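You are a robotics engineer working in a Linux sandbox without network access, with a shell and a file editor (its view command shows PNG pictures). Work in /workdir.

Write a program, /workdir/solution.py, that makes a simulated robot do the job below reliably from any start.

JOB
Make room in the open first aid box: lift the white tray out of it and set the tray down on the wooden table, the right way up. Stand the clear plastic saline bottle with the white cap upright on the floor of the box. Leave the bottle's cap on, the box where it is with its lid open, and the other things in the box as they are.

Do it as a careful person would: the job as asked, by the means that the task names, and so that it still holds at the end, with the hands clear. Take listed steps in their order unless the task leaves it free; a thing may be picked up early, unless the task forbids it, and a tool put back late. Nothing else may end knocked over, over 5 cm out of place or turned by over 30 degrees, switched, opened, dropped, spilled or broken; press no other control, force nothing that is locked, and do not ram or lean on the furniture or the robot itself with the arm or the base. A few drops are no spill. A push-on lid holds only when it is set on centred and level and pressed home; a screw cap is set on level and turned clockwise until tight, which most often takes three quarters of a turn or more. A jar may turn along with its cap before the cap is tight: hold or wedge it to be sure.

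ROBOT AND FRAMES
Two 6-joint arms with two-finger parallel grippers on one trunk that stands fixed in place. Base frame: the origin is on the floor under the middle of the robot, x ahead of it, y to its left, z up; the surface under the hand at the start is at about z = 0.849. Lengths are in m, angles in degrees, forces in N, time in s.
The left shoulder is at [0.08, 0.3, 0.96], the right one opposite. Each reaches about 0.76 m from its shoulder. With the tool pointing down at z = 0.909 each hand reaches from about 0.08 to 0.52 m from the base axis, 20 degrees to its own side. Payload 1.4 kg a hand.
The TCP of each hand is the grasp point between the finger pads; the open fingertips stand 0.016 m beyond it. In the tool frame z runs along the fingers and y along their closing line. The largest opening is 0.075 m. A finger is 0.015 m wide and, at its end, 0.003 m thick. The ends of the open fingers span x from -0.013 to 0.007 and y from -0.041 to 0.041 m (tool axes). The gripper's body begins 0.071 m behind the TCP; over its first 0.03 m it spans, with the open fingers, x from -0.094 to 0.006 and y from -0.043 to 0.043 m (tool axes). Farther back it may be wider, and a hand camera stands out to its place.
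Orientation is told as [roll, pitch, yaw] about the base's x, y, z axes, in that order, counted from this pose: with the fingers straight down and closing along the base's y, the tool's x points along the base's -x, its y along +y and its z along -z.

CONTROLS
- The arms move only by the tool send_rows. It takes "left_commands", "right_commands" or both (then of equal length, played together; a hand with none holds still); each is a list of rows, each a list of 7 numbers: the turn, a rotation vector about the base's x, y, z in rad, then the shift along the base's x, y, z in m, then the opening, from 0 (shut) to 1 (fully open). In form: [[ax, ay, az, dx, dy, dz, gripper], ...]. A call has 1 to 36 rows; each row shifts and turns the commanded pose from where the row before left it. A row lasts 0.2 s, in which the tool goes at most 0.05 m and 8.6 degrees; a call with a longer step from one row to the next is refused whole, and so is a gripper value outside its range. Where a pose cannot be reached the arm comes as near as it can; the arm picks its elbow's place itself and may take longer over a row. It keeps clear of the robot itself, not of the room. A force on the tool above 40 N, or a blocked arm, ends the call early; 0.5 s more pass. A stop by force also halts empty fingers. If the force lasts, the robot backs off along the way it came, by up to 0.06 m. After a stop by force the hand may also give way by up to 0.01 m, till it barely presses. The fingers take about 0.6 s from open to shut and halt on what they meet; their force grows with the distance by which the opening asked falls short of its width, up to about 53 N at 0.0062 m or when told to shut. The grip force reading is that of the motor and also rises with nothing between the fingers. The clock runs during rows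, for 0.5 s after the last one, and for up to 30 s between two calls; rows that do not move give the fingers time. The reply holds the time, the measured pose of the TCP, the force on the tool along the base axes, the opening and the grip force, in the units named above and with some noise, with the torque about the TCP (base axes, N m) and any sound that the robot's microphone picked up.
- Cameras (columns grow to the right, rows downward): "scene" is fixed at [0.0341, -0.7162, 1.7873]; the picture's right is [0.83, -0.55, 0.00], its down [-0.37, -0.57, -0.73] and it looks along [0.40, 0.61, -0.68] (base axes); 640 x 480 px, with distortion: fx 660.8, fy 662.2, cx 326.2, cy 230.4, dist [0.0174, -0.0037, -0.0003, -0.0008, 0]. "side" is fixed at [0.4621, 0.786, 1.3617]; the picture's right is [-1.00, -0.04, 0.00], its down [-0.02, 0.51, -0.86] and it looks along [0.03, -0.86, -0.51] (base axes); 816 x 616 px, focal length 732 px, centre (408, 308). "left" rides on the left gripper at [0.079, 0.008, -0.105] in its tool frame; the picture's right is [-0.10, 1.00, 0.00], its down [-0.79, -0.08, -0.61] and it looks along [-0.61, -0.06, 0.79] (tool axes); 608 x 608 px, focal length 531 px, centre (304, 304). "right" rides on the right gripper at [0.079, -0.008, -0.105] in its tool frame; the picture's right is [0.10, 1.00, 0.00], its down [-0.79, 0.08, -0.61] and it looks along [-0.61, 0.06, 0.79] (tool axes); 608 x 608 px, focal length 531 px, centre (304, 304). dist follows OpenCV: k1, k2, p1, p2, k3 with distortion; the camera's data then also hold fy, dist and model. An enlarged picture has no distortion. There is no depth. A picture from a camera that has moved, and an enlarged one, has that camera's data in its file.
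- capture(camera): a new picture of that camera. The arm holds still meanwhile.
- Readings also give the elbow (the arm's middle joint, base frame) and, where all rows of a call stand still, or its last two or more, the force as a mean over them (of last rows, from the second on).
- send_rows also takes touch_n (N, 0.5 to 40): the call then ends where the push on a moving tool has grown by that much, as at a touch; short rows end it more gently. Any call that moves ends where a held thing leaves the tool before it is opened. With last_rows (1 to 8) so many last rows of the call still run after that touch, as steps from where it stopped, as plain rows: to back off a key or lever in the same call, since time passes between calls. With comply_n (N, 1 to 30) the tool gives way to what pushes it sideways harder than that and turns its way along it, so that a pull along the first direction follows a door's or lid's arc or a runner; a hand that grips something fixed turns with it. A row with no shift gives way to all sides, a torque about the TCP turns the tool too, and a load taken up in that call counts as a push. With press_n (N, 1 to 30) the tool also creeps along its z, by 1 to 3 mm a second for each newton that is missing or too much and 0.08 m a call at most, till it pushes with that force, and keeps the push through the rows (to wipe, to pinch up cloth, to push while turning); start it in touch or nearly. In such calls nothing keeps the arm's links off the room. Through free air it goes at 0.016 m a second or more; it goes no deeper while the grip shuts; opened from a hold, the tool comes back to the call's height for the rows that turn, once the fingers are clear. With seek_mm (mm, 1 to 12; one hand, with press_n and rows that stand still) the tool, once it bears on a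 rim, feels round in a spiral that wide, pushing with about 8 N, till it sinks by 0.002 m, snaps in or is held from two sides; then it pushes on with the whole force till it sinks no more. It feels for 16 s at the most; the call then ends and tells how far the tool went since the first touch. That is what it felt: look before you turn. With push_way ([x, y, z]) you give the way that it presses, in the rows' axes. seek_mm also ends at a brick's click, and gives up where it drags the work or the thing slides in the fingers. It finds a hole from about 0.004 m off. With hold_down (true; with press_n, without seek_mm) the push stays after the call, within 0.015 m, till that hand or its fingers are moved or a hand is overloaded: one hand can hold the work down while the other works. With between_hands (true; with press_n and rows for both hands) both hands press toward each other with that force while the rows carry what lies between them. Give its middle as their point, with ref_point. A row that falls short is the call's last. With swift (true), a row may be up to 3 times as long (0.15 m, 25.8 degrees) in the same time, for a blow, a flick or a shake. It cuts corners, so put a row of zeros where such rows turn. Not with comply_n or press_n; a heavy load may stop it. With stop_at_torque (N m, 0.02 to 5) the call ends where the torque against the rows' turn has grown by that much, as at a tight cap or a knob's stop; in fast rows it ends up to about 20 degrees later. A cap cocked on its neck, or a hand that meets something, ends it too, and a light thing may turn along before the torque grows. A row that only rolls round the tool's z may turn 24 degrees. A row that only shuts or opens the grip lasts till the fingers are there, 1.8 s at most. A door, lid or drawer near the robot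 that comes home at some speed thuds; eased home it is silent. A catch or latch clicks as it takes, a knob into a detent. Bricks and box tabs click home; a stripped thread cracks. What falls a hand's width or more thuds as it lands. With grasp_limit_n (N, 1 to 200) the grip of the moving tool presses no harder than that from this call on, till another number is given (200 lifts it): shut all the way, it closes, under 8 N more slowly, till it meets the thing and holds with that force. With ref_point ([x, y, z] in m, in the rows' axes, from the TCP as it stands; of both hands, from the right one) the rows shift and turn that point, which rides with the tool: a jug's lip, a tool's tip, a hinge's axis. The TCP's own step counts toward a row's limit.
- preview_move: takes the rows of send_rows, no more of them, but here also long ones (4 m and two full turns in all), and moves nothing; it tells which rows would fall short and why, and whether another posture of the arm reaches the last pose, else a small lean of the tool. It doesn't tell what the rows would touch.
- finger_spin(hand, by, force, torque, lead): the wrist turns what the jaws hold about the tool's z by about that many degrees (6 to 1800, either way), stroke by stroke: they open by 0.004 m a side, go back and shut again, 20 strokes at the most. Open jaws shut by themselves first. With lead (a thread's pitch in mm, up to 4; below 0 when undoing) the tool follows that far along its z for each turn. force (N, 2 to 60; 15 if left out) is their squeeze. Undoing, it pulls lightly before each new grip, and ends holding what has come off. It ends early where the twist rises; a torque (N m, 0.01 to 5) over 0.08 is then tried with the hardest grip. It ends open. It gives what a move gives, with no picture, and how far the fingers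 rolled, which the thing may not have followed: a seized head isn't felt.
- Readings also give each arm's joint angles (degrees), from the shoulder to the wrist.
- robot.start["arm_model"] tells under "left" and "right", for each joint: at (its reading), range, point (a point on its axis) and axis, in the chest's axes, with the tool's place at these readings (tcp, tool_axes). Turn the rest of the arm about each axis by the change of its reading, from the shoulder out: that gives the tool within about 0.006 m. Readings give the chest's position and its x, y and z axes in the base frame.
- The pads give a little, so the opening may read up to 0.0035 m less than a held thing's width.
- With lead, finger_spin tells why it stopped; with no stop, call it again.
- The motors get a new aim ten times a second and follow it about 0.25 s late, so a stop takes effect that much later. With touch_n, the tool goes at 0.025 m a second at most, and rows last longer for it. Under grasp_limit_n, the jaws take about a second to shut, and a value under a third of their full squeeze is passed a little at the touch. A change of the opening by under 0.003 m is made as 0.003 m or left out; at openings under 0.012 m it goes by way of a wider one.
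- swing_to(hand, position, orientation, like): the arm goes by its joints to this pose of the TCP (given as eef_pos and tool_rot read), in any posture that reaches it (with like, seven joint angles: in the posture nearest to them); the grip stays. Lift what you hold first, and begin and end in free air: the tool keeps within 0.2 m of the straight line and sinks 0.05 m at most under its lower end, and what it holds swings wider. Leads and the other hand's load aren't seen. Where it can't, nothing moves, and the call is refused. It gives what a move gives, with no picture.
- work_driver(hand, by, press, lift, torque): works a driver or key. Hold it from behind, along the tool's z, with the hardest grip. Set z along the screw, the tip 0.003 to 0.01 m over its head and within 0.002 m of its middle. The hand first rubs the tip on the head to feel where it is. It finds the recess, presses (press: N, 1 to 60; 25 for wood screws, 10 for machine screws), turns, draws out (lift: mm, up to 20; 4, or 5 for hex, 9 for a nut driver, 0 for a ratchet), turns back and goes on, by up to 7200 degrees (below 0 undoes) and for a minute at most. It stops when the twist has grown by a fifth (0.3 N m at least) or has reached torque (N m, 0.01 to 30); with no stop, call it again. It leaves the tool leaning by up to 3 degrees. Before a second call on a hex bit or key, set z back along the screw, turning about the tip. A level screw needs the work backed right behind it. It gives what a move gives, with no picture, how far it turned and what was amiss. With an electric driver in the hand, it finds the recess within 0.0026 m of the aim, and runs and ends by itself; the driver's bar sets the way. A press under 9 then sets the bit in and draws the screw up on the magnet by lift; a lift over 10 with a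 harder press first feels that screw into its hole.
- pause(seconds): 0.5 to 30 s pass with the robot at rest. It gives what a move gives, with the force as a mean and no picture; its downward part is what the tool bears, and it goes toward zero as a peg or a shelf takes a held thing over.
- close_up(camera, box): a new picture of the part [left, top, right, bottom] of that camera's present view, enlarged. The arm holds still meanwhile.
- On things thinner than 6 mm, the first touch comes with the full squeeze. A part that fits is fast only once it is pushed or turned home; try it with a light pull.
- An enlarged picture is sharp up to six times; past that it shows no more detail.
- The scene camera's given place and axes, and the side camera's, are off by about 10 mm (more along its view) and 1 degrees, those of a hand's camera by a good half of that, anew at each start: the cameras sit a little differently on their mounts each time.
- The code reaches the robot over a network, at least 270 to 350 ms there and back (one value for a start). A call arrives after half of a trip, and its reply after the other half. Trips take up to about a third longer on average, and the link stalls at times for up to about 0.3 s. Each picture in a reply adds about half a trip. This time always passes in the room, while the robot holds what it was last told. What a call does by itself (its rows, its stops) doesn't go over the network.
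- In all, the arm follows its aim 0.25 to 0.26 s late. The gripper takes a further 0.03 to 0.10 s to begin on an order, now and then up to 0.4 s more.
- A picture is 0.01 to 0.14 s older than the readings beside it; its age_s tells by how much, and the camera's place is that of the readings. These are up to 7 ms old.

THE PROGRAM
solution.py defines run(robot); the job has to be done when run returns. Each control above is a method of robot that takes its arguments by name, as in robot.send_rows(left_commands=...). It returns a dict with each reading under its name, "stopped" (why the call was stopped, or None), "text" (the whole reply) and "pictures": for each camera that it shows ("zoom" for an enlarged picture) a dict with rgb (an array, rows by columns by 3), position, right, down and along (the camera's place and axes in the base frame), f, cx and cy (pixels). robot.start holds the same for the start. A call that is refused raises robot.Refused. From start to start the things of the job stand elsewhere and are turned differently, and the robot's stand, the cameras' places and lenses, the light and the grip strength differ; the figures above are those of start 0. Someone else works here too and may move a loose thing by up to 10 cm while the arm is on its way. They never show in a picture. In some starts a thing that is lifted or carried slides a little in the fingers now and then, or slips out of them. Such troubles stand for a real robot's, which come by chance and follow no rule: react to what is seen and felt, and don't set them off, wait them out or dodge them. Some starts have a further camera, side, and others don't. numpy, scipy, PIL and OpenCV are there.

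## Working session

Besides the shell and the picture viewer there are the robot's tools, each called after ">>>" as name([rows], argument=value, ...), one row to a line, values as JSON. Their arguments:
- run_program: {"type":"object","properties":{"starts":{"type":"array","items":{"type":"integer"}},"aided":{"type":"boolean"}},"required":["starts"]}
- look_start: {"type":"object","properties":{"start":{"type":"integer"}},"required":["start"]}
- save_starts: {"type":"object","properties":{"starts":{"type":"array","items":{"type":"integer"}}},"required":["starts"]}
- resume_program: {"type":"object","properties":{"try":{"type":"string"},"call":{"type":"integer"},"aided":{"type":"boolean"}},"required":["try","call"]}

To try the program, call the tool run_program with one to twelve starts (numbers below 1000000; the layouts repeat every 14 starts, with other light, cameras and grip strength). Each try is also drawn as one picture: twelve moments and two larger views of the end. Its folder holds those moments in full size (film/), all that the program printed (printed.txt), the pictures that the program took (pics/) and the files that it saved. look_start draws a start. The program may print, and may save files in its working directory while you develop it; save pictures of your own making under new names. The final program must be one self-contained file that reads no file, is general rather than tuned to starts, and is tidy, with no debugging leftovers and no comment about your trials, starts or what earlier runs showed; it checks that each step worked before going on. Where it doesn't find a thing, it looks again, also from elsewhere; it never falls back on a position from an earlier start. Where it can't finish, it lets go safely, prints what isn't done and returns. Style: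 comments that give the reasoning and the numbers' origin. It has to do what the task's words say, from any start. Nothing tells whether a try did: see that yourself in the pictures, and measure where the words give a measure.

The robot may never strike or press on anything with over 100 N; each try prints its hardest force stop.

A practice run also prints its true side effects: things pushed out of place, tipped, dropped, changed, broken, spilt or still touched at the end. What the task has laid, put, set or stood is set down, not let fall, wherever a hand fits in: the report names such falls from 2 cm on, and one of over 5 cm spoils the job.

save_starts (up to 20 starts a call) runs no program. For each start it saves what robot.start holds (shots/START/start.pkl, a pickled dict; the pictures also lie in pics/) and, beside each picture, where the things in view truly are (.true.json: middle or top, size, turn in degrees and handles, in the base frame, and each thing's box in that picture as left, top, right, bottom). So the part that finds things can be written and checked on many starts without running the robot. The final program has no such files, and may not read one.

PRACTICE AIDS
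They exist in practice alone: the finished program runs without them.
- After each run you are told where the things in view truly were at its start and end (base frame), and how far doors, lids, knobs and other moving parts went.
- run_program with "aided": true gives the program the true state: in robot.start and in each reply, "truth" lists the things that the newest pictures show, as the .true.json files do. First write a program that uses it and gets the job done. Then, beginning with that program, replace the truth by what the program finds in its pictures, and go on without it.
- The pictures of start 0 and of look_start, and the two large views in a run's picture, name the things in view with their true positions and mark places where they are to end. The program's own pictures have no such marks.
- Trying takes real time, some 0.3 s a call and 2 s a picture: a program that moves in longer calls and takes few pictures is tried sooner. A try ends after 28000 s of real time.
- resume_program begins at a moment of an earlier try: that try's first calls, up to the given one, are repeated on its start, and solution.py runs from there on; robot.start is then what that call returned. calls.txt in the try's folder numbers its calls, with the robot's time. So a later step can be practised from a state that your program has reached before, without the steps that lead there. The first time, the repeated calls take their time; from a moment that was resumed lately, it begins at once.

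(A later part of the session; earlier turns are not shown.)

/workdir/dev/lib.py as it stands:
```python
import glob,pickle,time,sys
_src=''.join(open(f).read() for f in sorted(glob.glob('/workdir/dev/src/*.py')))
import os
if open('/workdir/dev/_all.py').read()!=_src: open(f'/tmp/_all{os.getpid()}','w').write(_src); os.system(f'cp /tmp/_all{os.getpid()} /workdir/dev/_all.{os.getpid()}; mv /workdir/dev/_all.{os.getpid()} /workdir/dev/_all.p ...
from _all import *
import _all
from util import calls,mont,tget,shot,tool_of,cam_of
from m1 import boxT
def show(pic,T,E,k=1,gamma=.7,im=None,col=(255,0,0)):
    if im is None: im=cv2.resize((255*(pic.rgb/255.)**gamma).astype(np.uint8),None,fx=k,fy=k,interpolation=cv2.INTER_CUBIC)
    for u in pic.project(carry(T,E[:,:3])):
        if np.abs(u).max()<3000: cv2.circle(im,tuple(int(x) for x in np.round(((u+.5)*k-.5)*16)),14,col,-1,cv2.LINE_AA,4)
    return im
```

```bash
cd /workdir/runs; for s in 14 19 20 25; do echo == $s; grep -n -E "PRINT|PLAN|adopt \[|STOP" 011_start$s/log.txt | grep -v "adopt \['scene'\]" | sed 's/errors.*//' | cut -c1-200; done
```

```text
== 14
62:PLAN tray places=1955 ('left', 36, array([-12. , -62.4,  23.5]), 'table', array([ 485., -135.,    0.]), -60, 0.06) 0.3s 
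95:PRINT injected drop of tray
99:PRINT Trouble: the tray has left the fingers.
134:   adopt ['left', 'scene', 'side'] tray True [0.38, 0.38, 0.38, 0.36, 0.36, 0.36] 10.6s ('box', array([562.6, 304.3, 942.7]), 1)
158:PLAN tray places=1975 ('left', 36, array([-12. , -62.4,  23.5]), 'table', array([ 485., -135.,    0.]), -60, 0.06) 0.4s 
231:PRINT touch 0.006 7.5 [3.1 0.1 1.7] 0.8
268:PLAN bottle places=10 ('left', 50, array([  0. ,  -0. , 130.3]), 'box', array([-6., 72.,  3.]), 0, 0.145) 0.1s 
297:PRINT injected drop of bottle
298:PRINT Trouble: the bottle has left the fingers.
343:   adopt ['right', 'scene', 'side'] bottle True [0.57, 0.56, 0.56, 0.56, 0.56, 0.55] 8.5s ('table', array([527.8, -62.2, 850.2]), 0)
368:PLAN bottle places=10 ('left', 50, array([  0. ,   0. , 130.3]), 'box', array([-6., 72.,  3.]), 0, 0.145) 0.1s 
394:PRINT Traceback (most recent call last):
415:PRINT calls 174 real 459s cpu 95s
== 19
70:PLAN tray places=1149 ('right', 44, array([ -0. , -62.4,  23.5]), 'table', array([ 515., -270.,    0.]), 10, 0.06) 0.3s 
93:PRINT injected drop of tray
97:PRINT Trouble: the tray has left the fingers.
137:   adopt ['left', 'scene', 'side'] tray True [0.55, 0.53, 0.53, 0.53, 0.53, 0.51] 12.7s ('box', array([464. , 101. , 936.5]), 1)
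165:PLAN tray places=1342 ('right', 40, array([  0. , -62.4,  23.5]), 'table', array([ 515., -270.,    0.]), 0, 0.06) 0.3s 
230:PRINT touch 0.006 5.5 [0.8 1.4 0.1] 0.6
270:PLAN bottle places=10 ('left', 50, array([ -0. ,  -0. , 130.3]), 'box', array([-4., 72.,  3.]), 0, 0.145) 0.2s 
295:PRINT injected drop of bottle
302:PRINT Traceback (most recent call last):
323:PRINT calls 137 real 395s cpu 76s
== 20
68:PLAN tray places=1873 ('left', 48, array([  0. , -62.4,  23.5]), 'table', array([470., 340.,   0.]), 30, 0.06) 1.8s 
102:PRINT injected drop of tray
106:PRINT Trouble: the tray has left the fingers.
147:   adopt ['left', 'scene', 'side'] tray True [0.52, 0.52, 0.52, 0.47, 0.47, 0.45] 12.1s ('box', array([609. , 153.4, 940.7]), 0)
174:PLAN tray places=1922 ('left', 48, array([  0. , -62.4,  23.5]), 'table', array([520., 340.,   0.]), 0, 0.06) 0.1s 
218:   adopt ['left', 'scene', 'side'] tray False [0.48, 0.48, 0.48, 0.48, 0.47, 0.47] 2.5s False
252:   adopt ['left', 'scene', 'side'] tray True [0.51, 0.48, 0.46, 0.45, 0.45, 0.43] 2.0s ('left', array([517.9, 345.5, 860. ]), 10)
272:   adopt ['left', 'scene', 'side'] tray False [0.47, 0.47, 0.45, 0.44, 0.37, 0.31] 2.2s False
273:PRINT touch 0.006 1.2 [-6.  -0.8 -0.9] 9.0
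291:   adopt ['left', 'scene', 'side'] tray True [0.47, 0.46, 0.46, 0.46, 0.41, 0.39] 2.5s ('left', array([525., 350., 850.]), 0)
292:PRINT touch 0.01 6.1 [4.  5.8 0.2] 0.1
326:PLAN bottle places=10 ('left', 60, array([ -0.,  -0., 129.]), 'box', array([-6., 72.,  3.]), 0, 0.145) 0.2s 
342:[148] send_rows straight left n=14 t=363.7 F=[-0.4, -0.3, -0.3] gap=0.0 gf=0.1 STOP stopped in row 10 (left hand): the held thing left the tool; the commanded pose is now the measured oneheard: th
343:PRINT Trouble: stopped in row 10 (left hand): the held thing left the tool; the commanded pose is now the measured one.
385:   adopt ['right', 'scene', 'side'] bottle True [0.55, 0.55, 0.55, 0.54, 0.54, 0.54] 9.6s ('table', array([ 450.2, -133.7,  876.5]), 90)
394:PLAN bottle places=836 ('right', 120, array([ -0.,   0., 129.]), 'table', array([405.,  10.,   0.]), 0, 0.06) 0.4s 
424:PRINT injected drop of bottle
425:PRINT Trouble: the bottle has left the fingers.
465:   adopt ['right', 'scene', 'side'] bottle True [0.59, 0.59, 0.59, 0.59, 0.58, 0.58] 8.2s ('table', array([ 559.8, -148.6,  851.8]), 0)
490:PLAN bottle places=10 ('left', 70, array([ -0.,  -0., 129.]), 'box', array([-8., 72.,  3.]), 0, 0.145) 0.1s 
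548:PRINT Traceback (most recent call last):
569:PRINT calls 237 real 656s cpu 121s
== 25
69:PLAN tray places=851 ('right', 60, array([ -0. , -62.4,  23.5]), 'table', array([ 555., -395.,    0.]), 0, 0.06) 13.5s 
98:PRINT injected drop of tray
99:PRINT Trouble: the tray has left the fingers.
133:   adopt ['left', 'scene', 'side'] tray True [0.52, 0.52, 0.51, 0.48, 0.48, 0.48] 9.2s ('box', array([482.4, 172.5, 938.2]), 0)
162:PLAN tray places=866 ('right', 60, array([ -0. , -62.4,  23.5]), 'table', array([ 555., -395.,    0.]), 0, 0.06) 12.2s 
224:   adopt ['right', 'scene', 'side'] tray False [0.57, 0.57, 0.57, 0.57, 0.54, 0.54] 4.5s False
269:PRINT touch 0.006 7.1 [ 6.7 -1.8  1.2] 0.5
304:PLAN bottle places=10 ('left', 50, array([  0. ,  -0. , 130.3]), 'box', array([-6., 72.,  3.]), 0, 0.145) 0.2s 
333:PRINT injected drop of bottle
334:PRINT Trouble: the bottle has left the fingers.
375:   adopt ['right', 'scene', 'side'] bottle True [0.64, 0.64, 0.64, 0.63, 0.63, 0.63] 9.5s ('table', array([ 358.8, -174.3,  847.6]), 0)
401:PLAN bottle places=10 ('left', 45, array([ -0.,   0., 131.]), 'box', array([-6., 72.,  3.]), 0, 0.145) 0.2s 
431:PRINT Traceback (most recent call last):
452:PRINT calls 185 real 571s cpu 120s
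```

View /workdir/runs/011_start20/film.png

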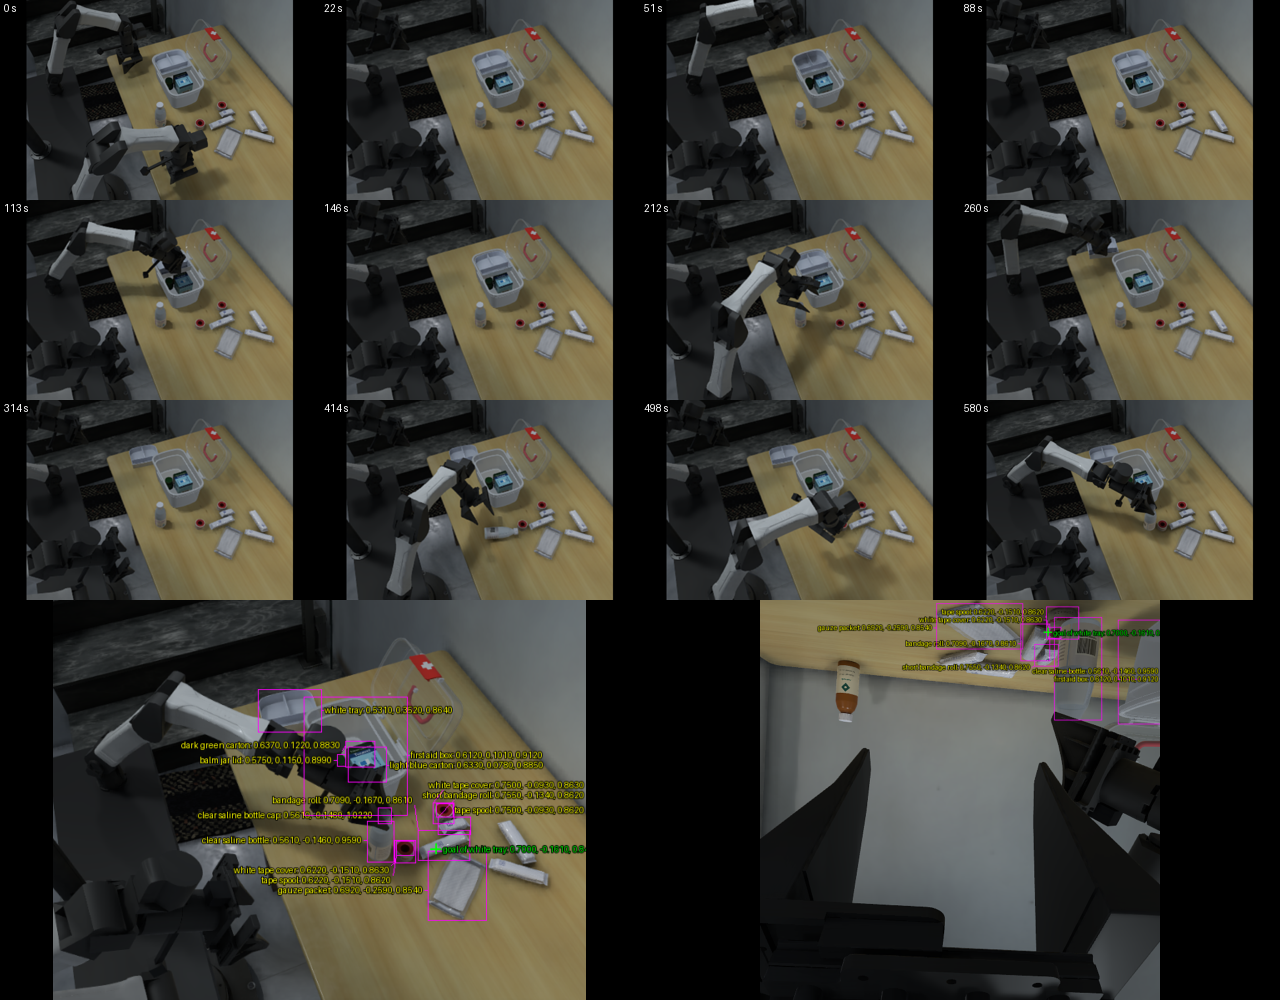

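```bash
cd /workdir/runs; sed -n '394,425p' 011_start20/log.txt | sed 's/errors.*//' | cut -c1-200; echo; sed -n '196,292p' 011_start20/log.txt | grep -v -E "^\[.*(close_up|capture)" | cut -c1-190
```

```text
PLAN bottle places=836 ('right', 120, array([ -0.,   0., 129.]), 'table', array([405.,  10.,   0.]), 0, 0.06) 0.4s 
[168] send_rows fingers<pick<_pick right n=4 t=421.4 F=[-3.5, -3.1, -1.9] gap=0.04 gf=0.0 
   route [0. 0.] [-10.   0.] 0.0s
[169] send_rows travel right n=26 t=427.5 F=[-2.9, -0.6, 0.2] gap=0.04 gf=0.0 
     miss [-0.4 -0.7  0.2  0.8  1.   4.1] q [ 17.  45.  53.  56. 107.  30.] trim [ 0.2  0.4 -0.4 -0.8  0.7 -2.4] at [ 574.1 -171.6  941. ]
[170] capture picture_of<look right
   sight#123 right bottle@table +0.13 q=0.55 rel [ 0.2 -0.2 -0.3 -0.8 -2.5  1.1] now [ 449.7 -133.5  877.1] yaw 72.0 tilt 90.0
[171] send_rows straight right n=3 t=430.0 F=[-4.4, -1.7, -0.5] gap=0.04 gf=0.1 
     miss [ 0.  -0.2  0.   0.7  0.7 -0.9] q [ 17.  45.  53.  56. 107.  31.] trim [ 0.2  0.5 -0.4 -1.2  0.2 -1.8] at [ 573.2 -172.3  936.3]
[172] send_rows straight right n=6 t=432.0 F=[3.2, 2.8, 2.4] gap=0.04 gf=0.1 
     miss [-0.4  1.   0.  -2.7 -0.4 -7.6] q [ 17.  45.  61.  49. 107.  31.] trim [ 0.4 -0.1 -0.4  0.6  0.5  3.5] at [ 569.9 -173.5  899.6]
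[173] send_rows straight right n=4 t=433.8 F=[1.0, 0.3, -1.1] gap=0.04 gf=0.1 
     miss [-0.   0.8 -0.1 -1.5 -1.1 -5.3] q [ 17.  45.  61.  49. 106.  31.] trim [ 0.5 -0.7 -0.4  1.7  1.3  7.2] at [ 571.  -174.1  901.9]
[174] send_rows straight right n=3 t=435.2 F=[6.0, 1.7, 0.2] gap=0.04 gf=0.2 
     miss [ 0.2 -0.4  0.   2.6  0.7  1.2] q [ 17.  45.  60.  49. 106.  31.] trim [ 0.3 -0.4 -0.4 -0.1  0.8  6.3] at [ 575.1 -172.3  908.4]
[175] capture picture_of<look right
   sight#124 right bottle@table +0.16 q=0.53 rel [ 0.1  0.1  0.  -0.1  0.6  0. ] now [ 450.  -133.4  877. ] yaw 72.1 tilt 90.0
[176] send_rows straight right n=6 t=438.3 F=[1.9, 0.2, 1.5] gap=0.04 gf=0.1 
     miss [ 0.3 -0.8 -0.   0.9  0.9  8.9] q [ 17.  45.  66.  43. 106.  31.] trim [ 0.1  0.1 -0.3 -0.7  0.2  0.1] at [ 573.6 -171.9  886. ]
[177] send_rows straight right n=4 t=440.0 F=[0.0, -0.6, 1.1] gap=0.04 gf=0.0 
     miss [ 0.1 -0.1 -0.2 -0.6 -0.8 -0.9] q [ 17.  45.  67.  42. 107.  31.] trim [ 0.   0.2 -0.2 -0.2  0.7  0.7] at [ 572.2 -173.6  876.2]
[178] capture picture_of<look right
   sight#125 right bottle@table +0.09 q=0.38 rel [0.1 0.  0.  0.2 0.5 0. ] now [ 450.1 -133.3  876.8] yaw 72.1 tilt 90.0
[179] send_rows fingers<pick<_pick right n=4 t=443.8 F=[-1.4, -1.2, 0.7] gap=0.0282 gf=6.0 
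[180] send_rows pick right n=23 t=449.3 F=[0.4, -0.6, -2.8] gap=0.0278 gf=3.4 
     miss [-0.3  0.6 -0.1 -0.  -1.8 -2.7] q [ 17.  47.  37.  69. 107.  31.] trim [ 0.2 -0.2 -0.2 -0.2  1.9  2.6] at [ 571.5 -175.3  993.1]
[181] send_rows fingers<pick<_pick right n=4 t=451.1 F=[7.8, 2.7, -0.1] gap=0.0276 gf=18.7 
[182] send_rows _pick<step<run right n=4 t=452.8 F=[1.0, -0.2, 3.4] gap=0.0276 gf=19.2 
[183] send_rows _pick<step<run right n=4 t=454.7 F=[1.6, 0.4, 0.8] gap=0.0416 gf=0.5 
[184] send_rows fingers<_pick<step right n=4 t=458.2 F=[-0.5, -0.5, 0.6] gap=0.0 gf=39.7 
PRINT injected drop of bottle
PRINT Trouble: the bottle has left the fingers.

   sight#50 side tray@box +0.18 q=0.44 rel [-0.2  0.  -0.   0.1  0.3 -0.1] now [608.3 153.7 940.1] yaw -0.2 tilt 0.5
[88] send_rows fingers<pick<_pick left n=4 t=245.2 F=[4.2, -1.5, 2.5] gap=0.002 gf=21.4 
[89] send_rows straight left n=15 t=249.0 F=[-3.0, 2.0, -1.1] gap=0.002 gf=19.7 
     miss [-0.3 -0.7 -0.4  0.4  0.3  6.5] q [ 25.  43.  44.  46. 109.  16.] trim [ 0.1 -0.1  0.1 -0.7 -0.3 -0.9] at [ 607.6   86.8 1036.7]
   sight#51 left tray@left -0.04 q=0.12 rel [-0.  0.  0.  0.  0. -0.] now [ 609.5  147.8 1006.3] yaw -0.6 tilt 1.3 tcp [ -0.6 -61.2  30.2] lean 49
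   sight#52 scene tray@left +0.10 q=0.45 rel [-3.6 -1.  -0.9  1.  -0.7  2.7] now [ 610.5  146.8 1008.9] yaw -1.4 tilt 4.4 tcp [ -0.1 -61.6  26.9] lean 48
   sight#53 side tray@left +0.25 q=0.48 rel [-1.5  0.3  0.1  0.2  0.9 -2.1] now [ 610.7  147.2 1007.1] yaw -1.4 tilt 5.6 tcp [ -0.3 -62.1  27.3] lean 49
   adopt...
   sight#54 side tray@left +0.25 q=0.48 rel [ 0.1  0.3 -0.5 -0.6  4.7  4.1] now [ 610.  151. 1008.] yaw -2.0 tilt 5.5 tcp [  0.5 -66.   23. ] lean 49
   sight#55 left tray@left -0.02 q=0.07 rel [-0. -0. -0. -0. -0.  0.] now [ 610.  151. 1008.] yaw -2.0 tilt 5.5 tcp [  0.5 -66.   23. ] lean 49
   sight#56 side tray@left +0.25 q=0.48 rel [ 0.1  0.2 -0.6 -0.6  5.3  6. ] now [ 610.1  150.6 1007.8] yaw -1.9 tilt 5.5 tcp [  0.5 -65.6  23.3] lean 49
   sight#57 left tray@left -0.02 q=0.06 rel [ 0.  0.  0. -0.  0. -0.] now [ 610.1  150.6 1007.8] yaw -1.9 tilt 5.5 tcp [  0.5 -65.6  23.3] lean 49
   sight#58 scene tray@left +0.11 q=0.47 rel [-2.7 -0.5 -0.6 -0.2 -2.8  1.9] now [ 610.6  143.7 1008.3] yaw -2.5 tilt 8.1 tcp [  1.  -60.5  20.8] lean 48
   sight#59 left tray@left -0.01 q=0.17 rel [-0. -0.  0.  0. -0. -0.] now [ 610.6  143.7 1008.3] yaw -2.5 tilt 8.1 tcp [  1.  -60.5  20.8] lean 48
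   sight#60 side tray@left +0.24 q=0.48 rel [ 2.   0.9  1.1 -0.   4.5 -1.3] now [ 610.8  147.8 1006.6] yaw -1.6 tilt 6.0 tcp [ -0.5 -63.6  24.1] lean 48
   sight#61 scene tray@left +0.11 q=0.47 rel [-3.4 -0.6 -0.6 -0.2 -3.2  3.6] now [ 610.9  144.2 1007.6] yaw -2.6 tilt 8.2 tcp [  0.8 -61.1  21.5] lean 48
   sight#62 left tray@left -0.00 q=0.18 rel [ 0. -0. -0.  0. -0.  0.] now [ 610.9  144.2 1007.6] yaw -2.6 tilt 8.2 tcp [  0.8 -61.1  21.5] lean 48
   sight#63 side tray@left +0.24 q=0.48 rel [ 2.   0.9  1.2 -0.3  3.9 -0.6] now [ 610.8  147.9 1006.6] yaw -1.6 tilt 6.0 tcp [ -0.5 -63.8  24.3] lean 48
   adopt ['left', 'scene', 'side'] tray False [0.48, 0.48, 0.48, 0.48, 0.47, 0.47] 2.5s False
   route [0. 0.] [ -1.7 -16.2] 0.1s
[93] send_rows travel left n=21 t=260.3 F=[-0.7, -0.2, 2.0] gap=0.002 gf=20.0 
     miss [ 0.  -0.3  0.1 -0.7 -1.4  0.7] q [  3.  14. 104.  20.  90.  -8.] trim [ 0.1  0.1  0.1 -0.2  0.7 -1.4] at [513.  280.9 945. ]
   sight#64 left tray@left +0.05 q=0.50 rel [-3.3  2.9 -4.   2.5 -7.2 -2.5] now [520.8 335.9 915.1] yaw -13.2 tilt 10.9 tcp [ -0.4 -56.9  26.6] lean 52
   sight#65 scene tray@left +0.10 q=0.43 rel [ 2.5 -7.1  0.6 -1.  -2.1  6.7] now [521.2 335.6 923.2] yaw -12.5 tilt 3.3 tcp [  1.6 -54.4  20.2] lean 44
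   sight#66 side tray@left +0.11 q=0.42 rel [ 1.1  1.8  1.4 -0.6  5.1 -3.5] now [520.9 339.5 920.9] yaw -11.0 tilt 5.0 tcp [ -0.2 -55.1  23.4] lean 46
   sight#67 scene box@table +0.31 q=0.65 rel [-0.  -0.  -0.   0.1  0.4 -0.3] now [607.5  95.5 850. ] yaw -0.3 tilt 0.1
   sight#68 side box@table +0.21 q=0.56 rel [ 0.1 -0.   0.  -0.1 -0.5 -0.1] now [607.5  95.3 850.2] yaw -0.3 tilt 0.1
   sight#69 scene bottle@table +0.33 q=0.54 rel [-0.  -0.   0.1 -0.  -0.   0. ] now [462.  -67.2 849.6] yaw 0.2 tilt 0.0
[103] send_rows straight left n=4 t=270.4 F=[-2.0, -0.6, 0.4] gap=0.002 gf=20.0 
     miss [-0.1  0.5 -0.4 -1.3 -1.1 -2.6] q [  3.  14. 105.  20.  91.  -6.] trim [ 0.2 -0.3  0.3  0.7  1.5  0.4] at [511.7 288.8 937.3]
[104] send_rows straight left n=10 t=273.2 F=[-0.8, -0.3, 1.6] gap=0.002 gf=20.1 
     miss [ 0.1 -0.   0.   1.3  0.3  0.5] q [  2.  18. 111.   9.  92.  -6.] trim [ 0.1 -0.2  0.3 -0.3  1.3  0.1] at [514.4 290.2 892.3]
   sight#70 left tray@left -0.06 q=0.05 rel [ 0. -0. -0.  0.  0. -0.] now [521.5 344.8 868.8] yaw -9.5 tilt 5.2 tcp [ -0.1 -55.1  23.5] lean 46
   adopt...
   sight#71 left tray@left +0.01 q=0.23 rel [  0.2   2.9   5.6 -11.2   1.6  -1.3] now [510.2 348.5 868.1] yaw -3.5 tilt 6.5 tcp [  5.  -57.5  25.7] lean 47
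   sight#72 left tray@left +0.04 q=0.31 rel [-0.1  1.9  3.3 -6.9  3.6  0.1] now [515.1 351.  866.7] yaw -6.0 tilt 5.6 tcp [  3.  -60.3  26.6] lean 47
   sight#73 left tray@left +0.06 q=0.51 rel [-1.4  5.4 -1.4 -2.  -0.1 -9.5] now [517.9 345.5 860. ] yaw -10.1 tilt 9.8 tcp [  0.7 -55.7  31.9] lean 51
   sight#74 left tray@left +0.04 q=0.32 rel [-0.3  1.3  3.  -7.   4.1 -0.5] now [515.  351.3 866.7] yaw -5.7 tilt 5.8 tcp [  2.9 -60.5  26.8] lean 47
   sight#75 left tray@left +0.04 q=0.48 rel [-0.5  3.6 -2.3  0.9 -0.9  1.3] now [521.5 344.  869.9] yaw -10.0 tilt 9.6 tcp [ -1.4 -54.5  21.8] lean 51
   sight#76 left tray@left -0.01 q=0.00 rel [ 0. -0. -0.  0. -0.  0.] now [519.8 344.9 870.1] yaw -7.7 tilt 8.5 tcp [ -1.4 -55.   22.1] lean 50
   adopt ['left', 'scene', 'side'] tray True [0.51, 0.48, 0.46, 0.45, 0.45, 0.43] 2.0s ('left', array([517.9, 345.5, 860. ]), 10)
[108] send_rows straight left n=4 t=279.0 F=[-2.2, 1.4, -1.6] gap=0.002 gf=20.1 
     miss [-0.   0.2  0.2  0.   0.5 -1.3] q [  3.  18. 108.  13.  93.  -5.] trim [ 0.1 -0.4  0.2 -0.3  0.9  1. ] at [518.3 288.8 904.5]
[109] send_rows straight left n=11 t=282.0 F=[0.1, 0.1, 1.4] gap=0.002 gf=19.8 
     miss [-0.2  0.5  0.2 -2.3 -0.5 -1. ] q [  3.  19. 111.   9.  93.  -5.] trim [ 0.1 -0.4  0.2 -0.3  0.9  1. ] at [516.  287.7 886.7]
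[110] send_rows fingers<settle<put_down<step left n=4 t=283.7 F=[0.3, 0.8, 1.8] gap=0.0024 gf=6.8 
[111] send_rows settle left n=6 t=285.8 F=[0.4, -0.7, 1.6] gap=0.0024 gf=6.7 
     miss [-0.1 -0.9  0.4  3.  -0.4  1.1] q [  3.  19. 114.   5.  93.  -5.] trim [ 0.1 -0.4  0.2 -0.3  0.9  1. ] at [514.6 289.6 877.5]
[112] send_rows fingers<settle<put_down<step left n=4 t=287.5 F=[1.1, 0.3, 1.2] gap=0.002 gf=19.3 
   sight#77 left tray@left +0.04 q=0.43 rel [ 0.9  0.3  0.  -4.5 -0.4  2.9] now [513.9 345.3 848.9] yaw -8.7 tilt 9.0 tcp [  4.9 -54.9  29.8] lean 51
   adopt...
   sight#78 left tray@left +0.03 q=0.30 rel [-2.9 -0.   1.1 -4.7  0.   1.1] now [517.5 347.4 851.5] yaw -6.7 tilt 1.9 tcp [  4.5 -58.5  24.1] lean 42
   sight#79 left tray@left +0.04 q=0.30 rel [-3.4 -0.8  0.9 -4.4  0.   0.6] now [517.5 347.4 851.5] yaw -6.7 tilt 1.9 tcp [  4.4 -58.5  24.2] lean 42
   sight#80 left tray@left +0.04 q=0.30 rel [-3.4 -0.3  1.4 -4.7 -1.3  4.2] now [517.5 347.6 851.4] yaw -6.6 tilt 1.8 tcp [  4.3 -58.7  24.3] lean 42
   sight#81 left tray@left +0.04 q=0.31 rel [-4.2 -1.3  1.3 -4.7 -1.5  3.8] now [517.6 347.7 851.5] yaw -6.5 tilt 1.7 tcp [  4.2 -58.8  24.4] lean 42
   sight#82 left tray@left +0.03 q=0.28 rel [-1.1 -5.1  3.1 -6.1  2.9  4.8] now [517.7 346.9 851.4] yaw -7.1 tilt 2.1 tcp [  4.6 -58.2  24. ] lean 42
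   sight#83 left tray@left +0.03 q=0.30 rel [-1.7 -0.5  1.6 -6.6  2.5  5.5] now [517.6 347.1 851.5] yaw -6.9 tilt 2.0 tcp [  4.5 -58.3  24.1] lean 42
   adopt ['left', 'scene', 'side'] tray False [0.47, 0.47, 0.45, 0.44, 0.37, 0.31] 2.2s False
PRINT touch 0.006 1.2 [-6.  -0.8 -0.9] 9.0
[116] send_rows straight left n=7 t=294.0 F=[-4.1, -0.6, -0.5] gap=0.002 gf=19.0 
     miss [-0.   0.2  0.  -2.4  0.  -0.9] q [  3.  20. 111.   8.  92.  -5.] trim [ 0.1 -0.4  0.2 -0.3  0.9  1. ] at [519.8 288.6 880.4]
[117] send_rows fingers<settle<put_down<step left n=4 t=295.8 F=[-4.2, -0.2, -0.7] gap=0.0024 gf=6.2 
[118] send_rows settle left n=6 t=297.9 F=[3.8, -1.4, 2.5] gap=0.0024 gf=6.6 
     miss [-0.1 -1.9  0.   6.7 -0.8  6.1] q [  3.  20. 113.   3.  92.  -5.] trim [ 0.1 -0.4  0.2 -0.3  0.9  1. ] at [522.6 289.2 876.3]
[119] send_rows fingers<settle<put_down<step left n=4 t=299.6 F=[3.0, -0.7, 2.4] gap=0.002 gf=18.6 
   sight#84 left tray@left +0.03 q=0.42 rel [-0.  -0.  -0.   0.   0.  -0.1] now [522.3 344.5 846.8] yaw -9.2 tilt 8.1 tcp [  5.  -54.9  29.9] lean 51
   adopt...
   sight#85 left tray@left +0.07 q=0.38 rel [-1.5  0.4  2.9 -4.6  3.5 -0.2] now [524.9 349.8 849.9] yaw -5.3 tilt 0.2 tcp [  3.3 -60.6  26.2] lean 43
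   sight#86 left tray@left +0.07 q=0.38 rel [-2.1 -0.3  2.6 -4.1  3.4 -0.8] now [524.9 349.8 849.9] yaw -5.2 tilt 0.1 tcp [  3.2 -60.6  26.3] lean 43
   sight#87 left tray@left +0.07 q=0.39 rel [-2.1 -0.3  2.9 -4.6  2.2  2.6] now [525. 350. 850.] yaw -5.1 tilt 0.1 tcp [  3.  -60.8  26.5] lean 43
   sight#88 left tray@left +0.07 q=0.39 rel [-1.8  0.3  3.2 -4.6  2.2  3.1] now [524.9 350.  849.9] yaw -5.1 tilt 0.0 tcp [  3.2 -60.7  26.4] lean 43
   sight#89 left tray@left +0.07 q=0.38 rel [-0.2 -7.4  4.   0.3  5.1  5.4] now [524.4 349.6 850. ] yaw -5.4 tilt 0.2 tcp [  3.8 -60.4  26.2] lean 43
   sight#90 left tray@left -0.09 q=0.00 rel [-0.  0.  0. -0.  0.  0.] now [529.  342.9 846.5] yaw -10.3 tilt 5.2 tcp [  0.7 -54.4  29.3] lean 48
   adopt ['left', 'scene', 'side'] tray True [0.47, 0.46, 0.46, 0.46, 0.41, 0.39] 2.5s ('left', array([525., 350., 850.]), 0)
PRINT touch 0.01 6.1 [4.  5.8 0.2] 0.1
```

```bash
cd /workdir/dev; export OMP_NUM_THREADS=1 OPENBLAS_NUM_THREADS=1; python3 sv.py 011_start20 51 53 64 65 66 86
```

```text
(no output)
```

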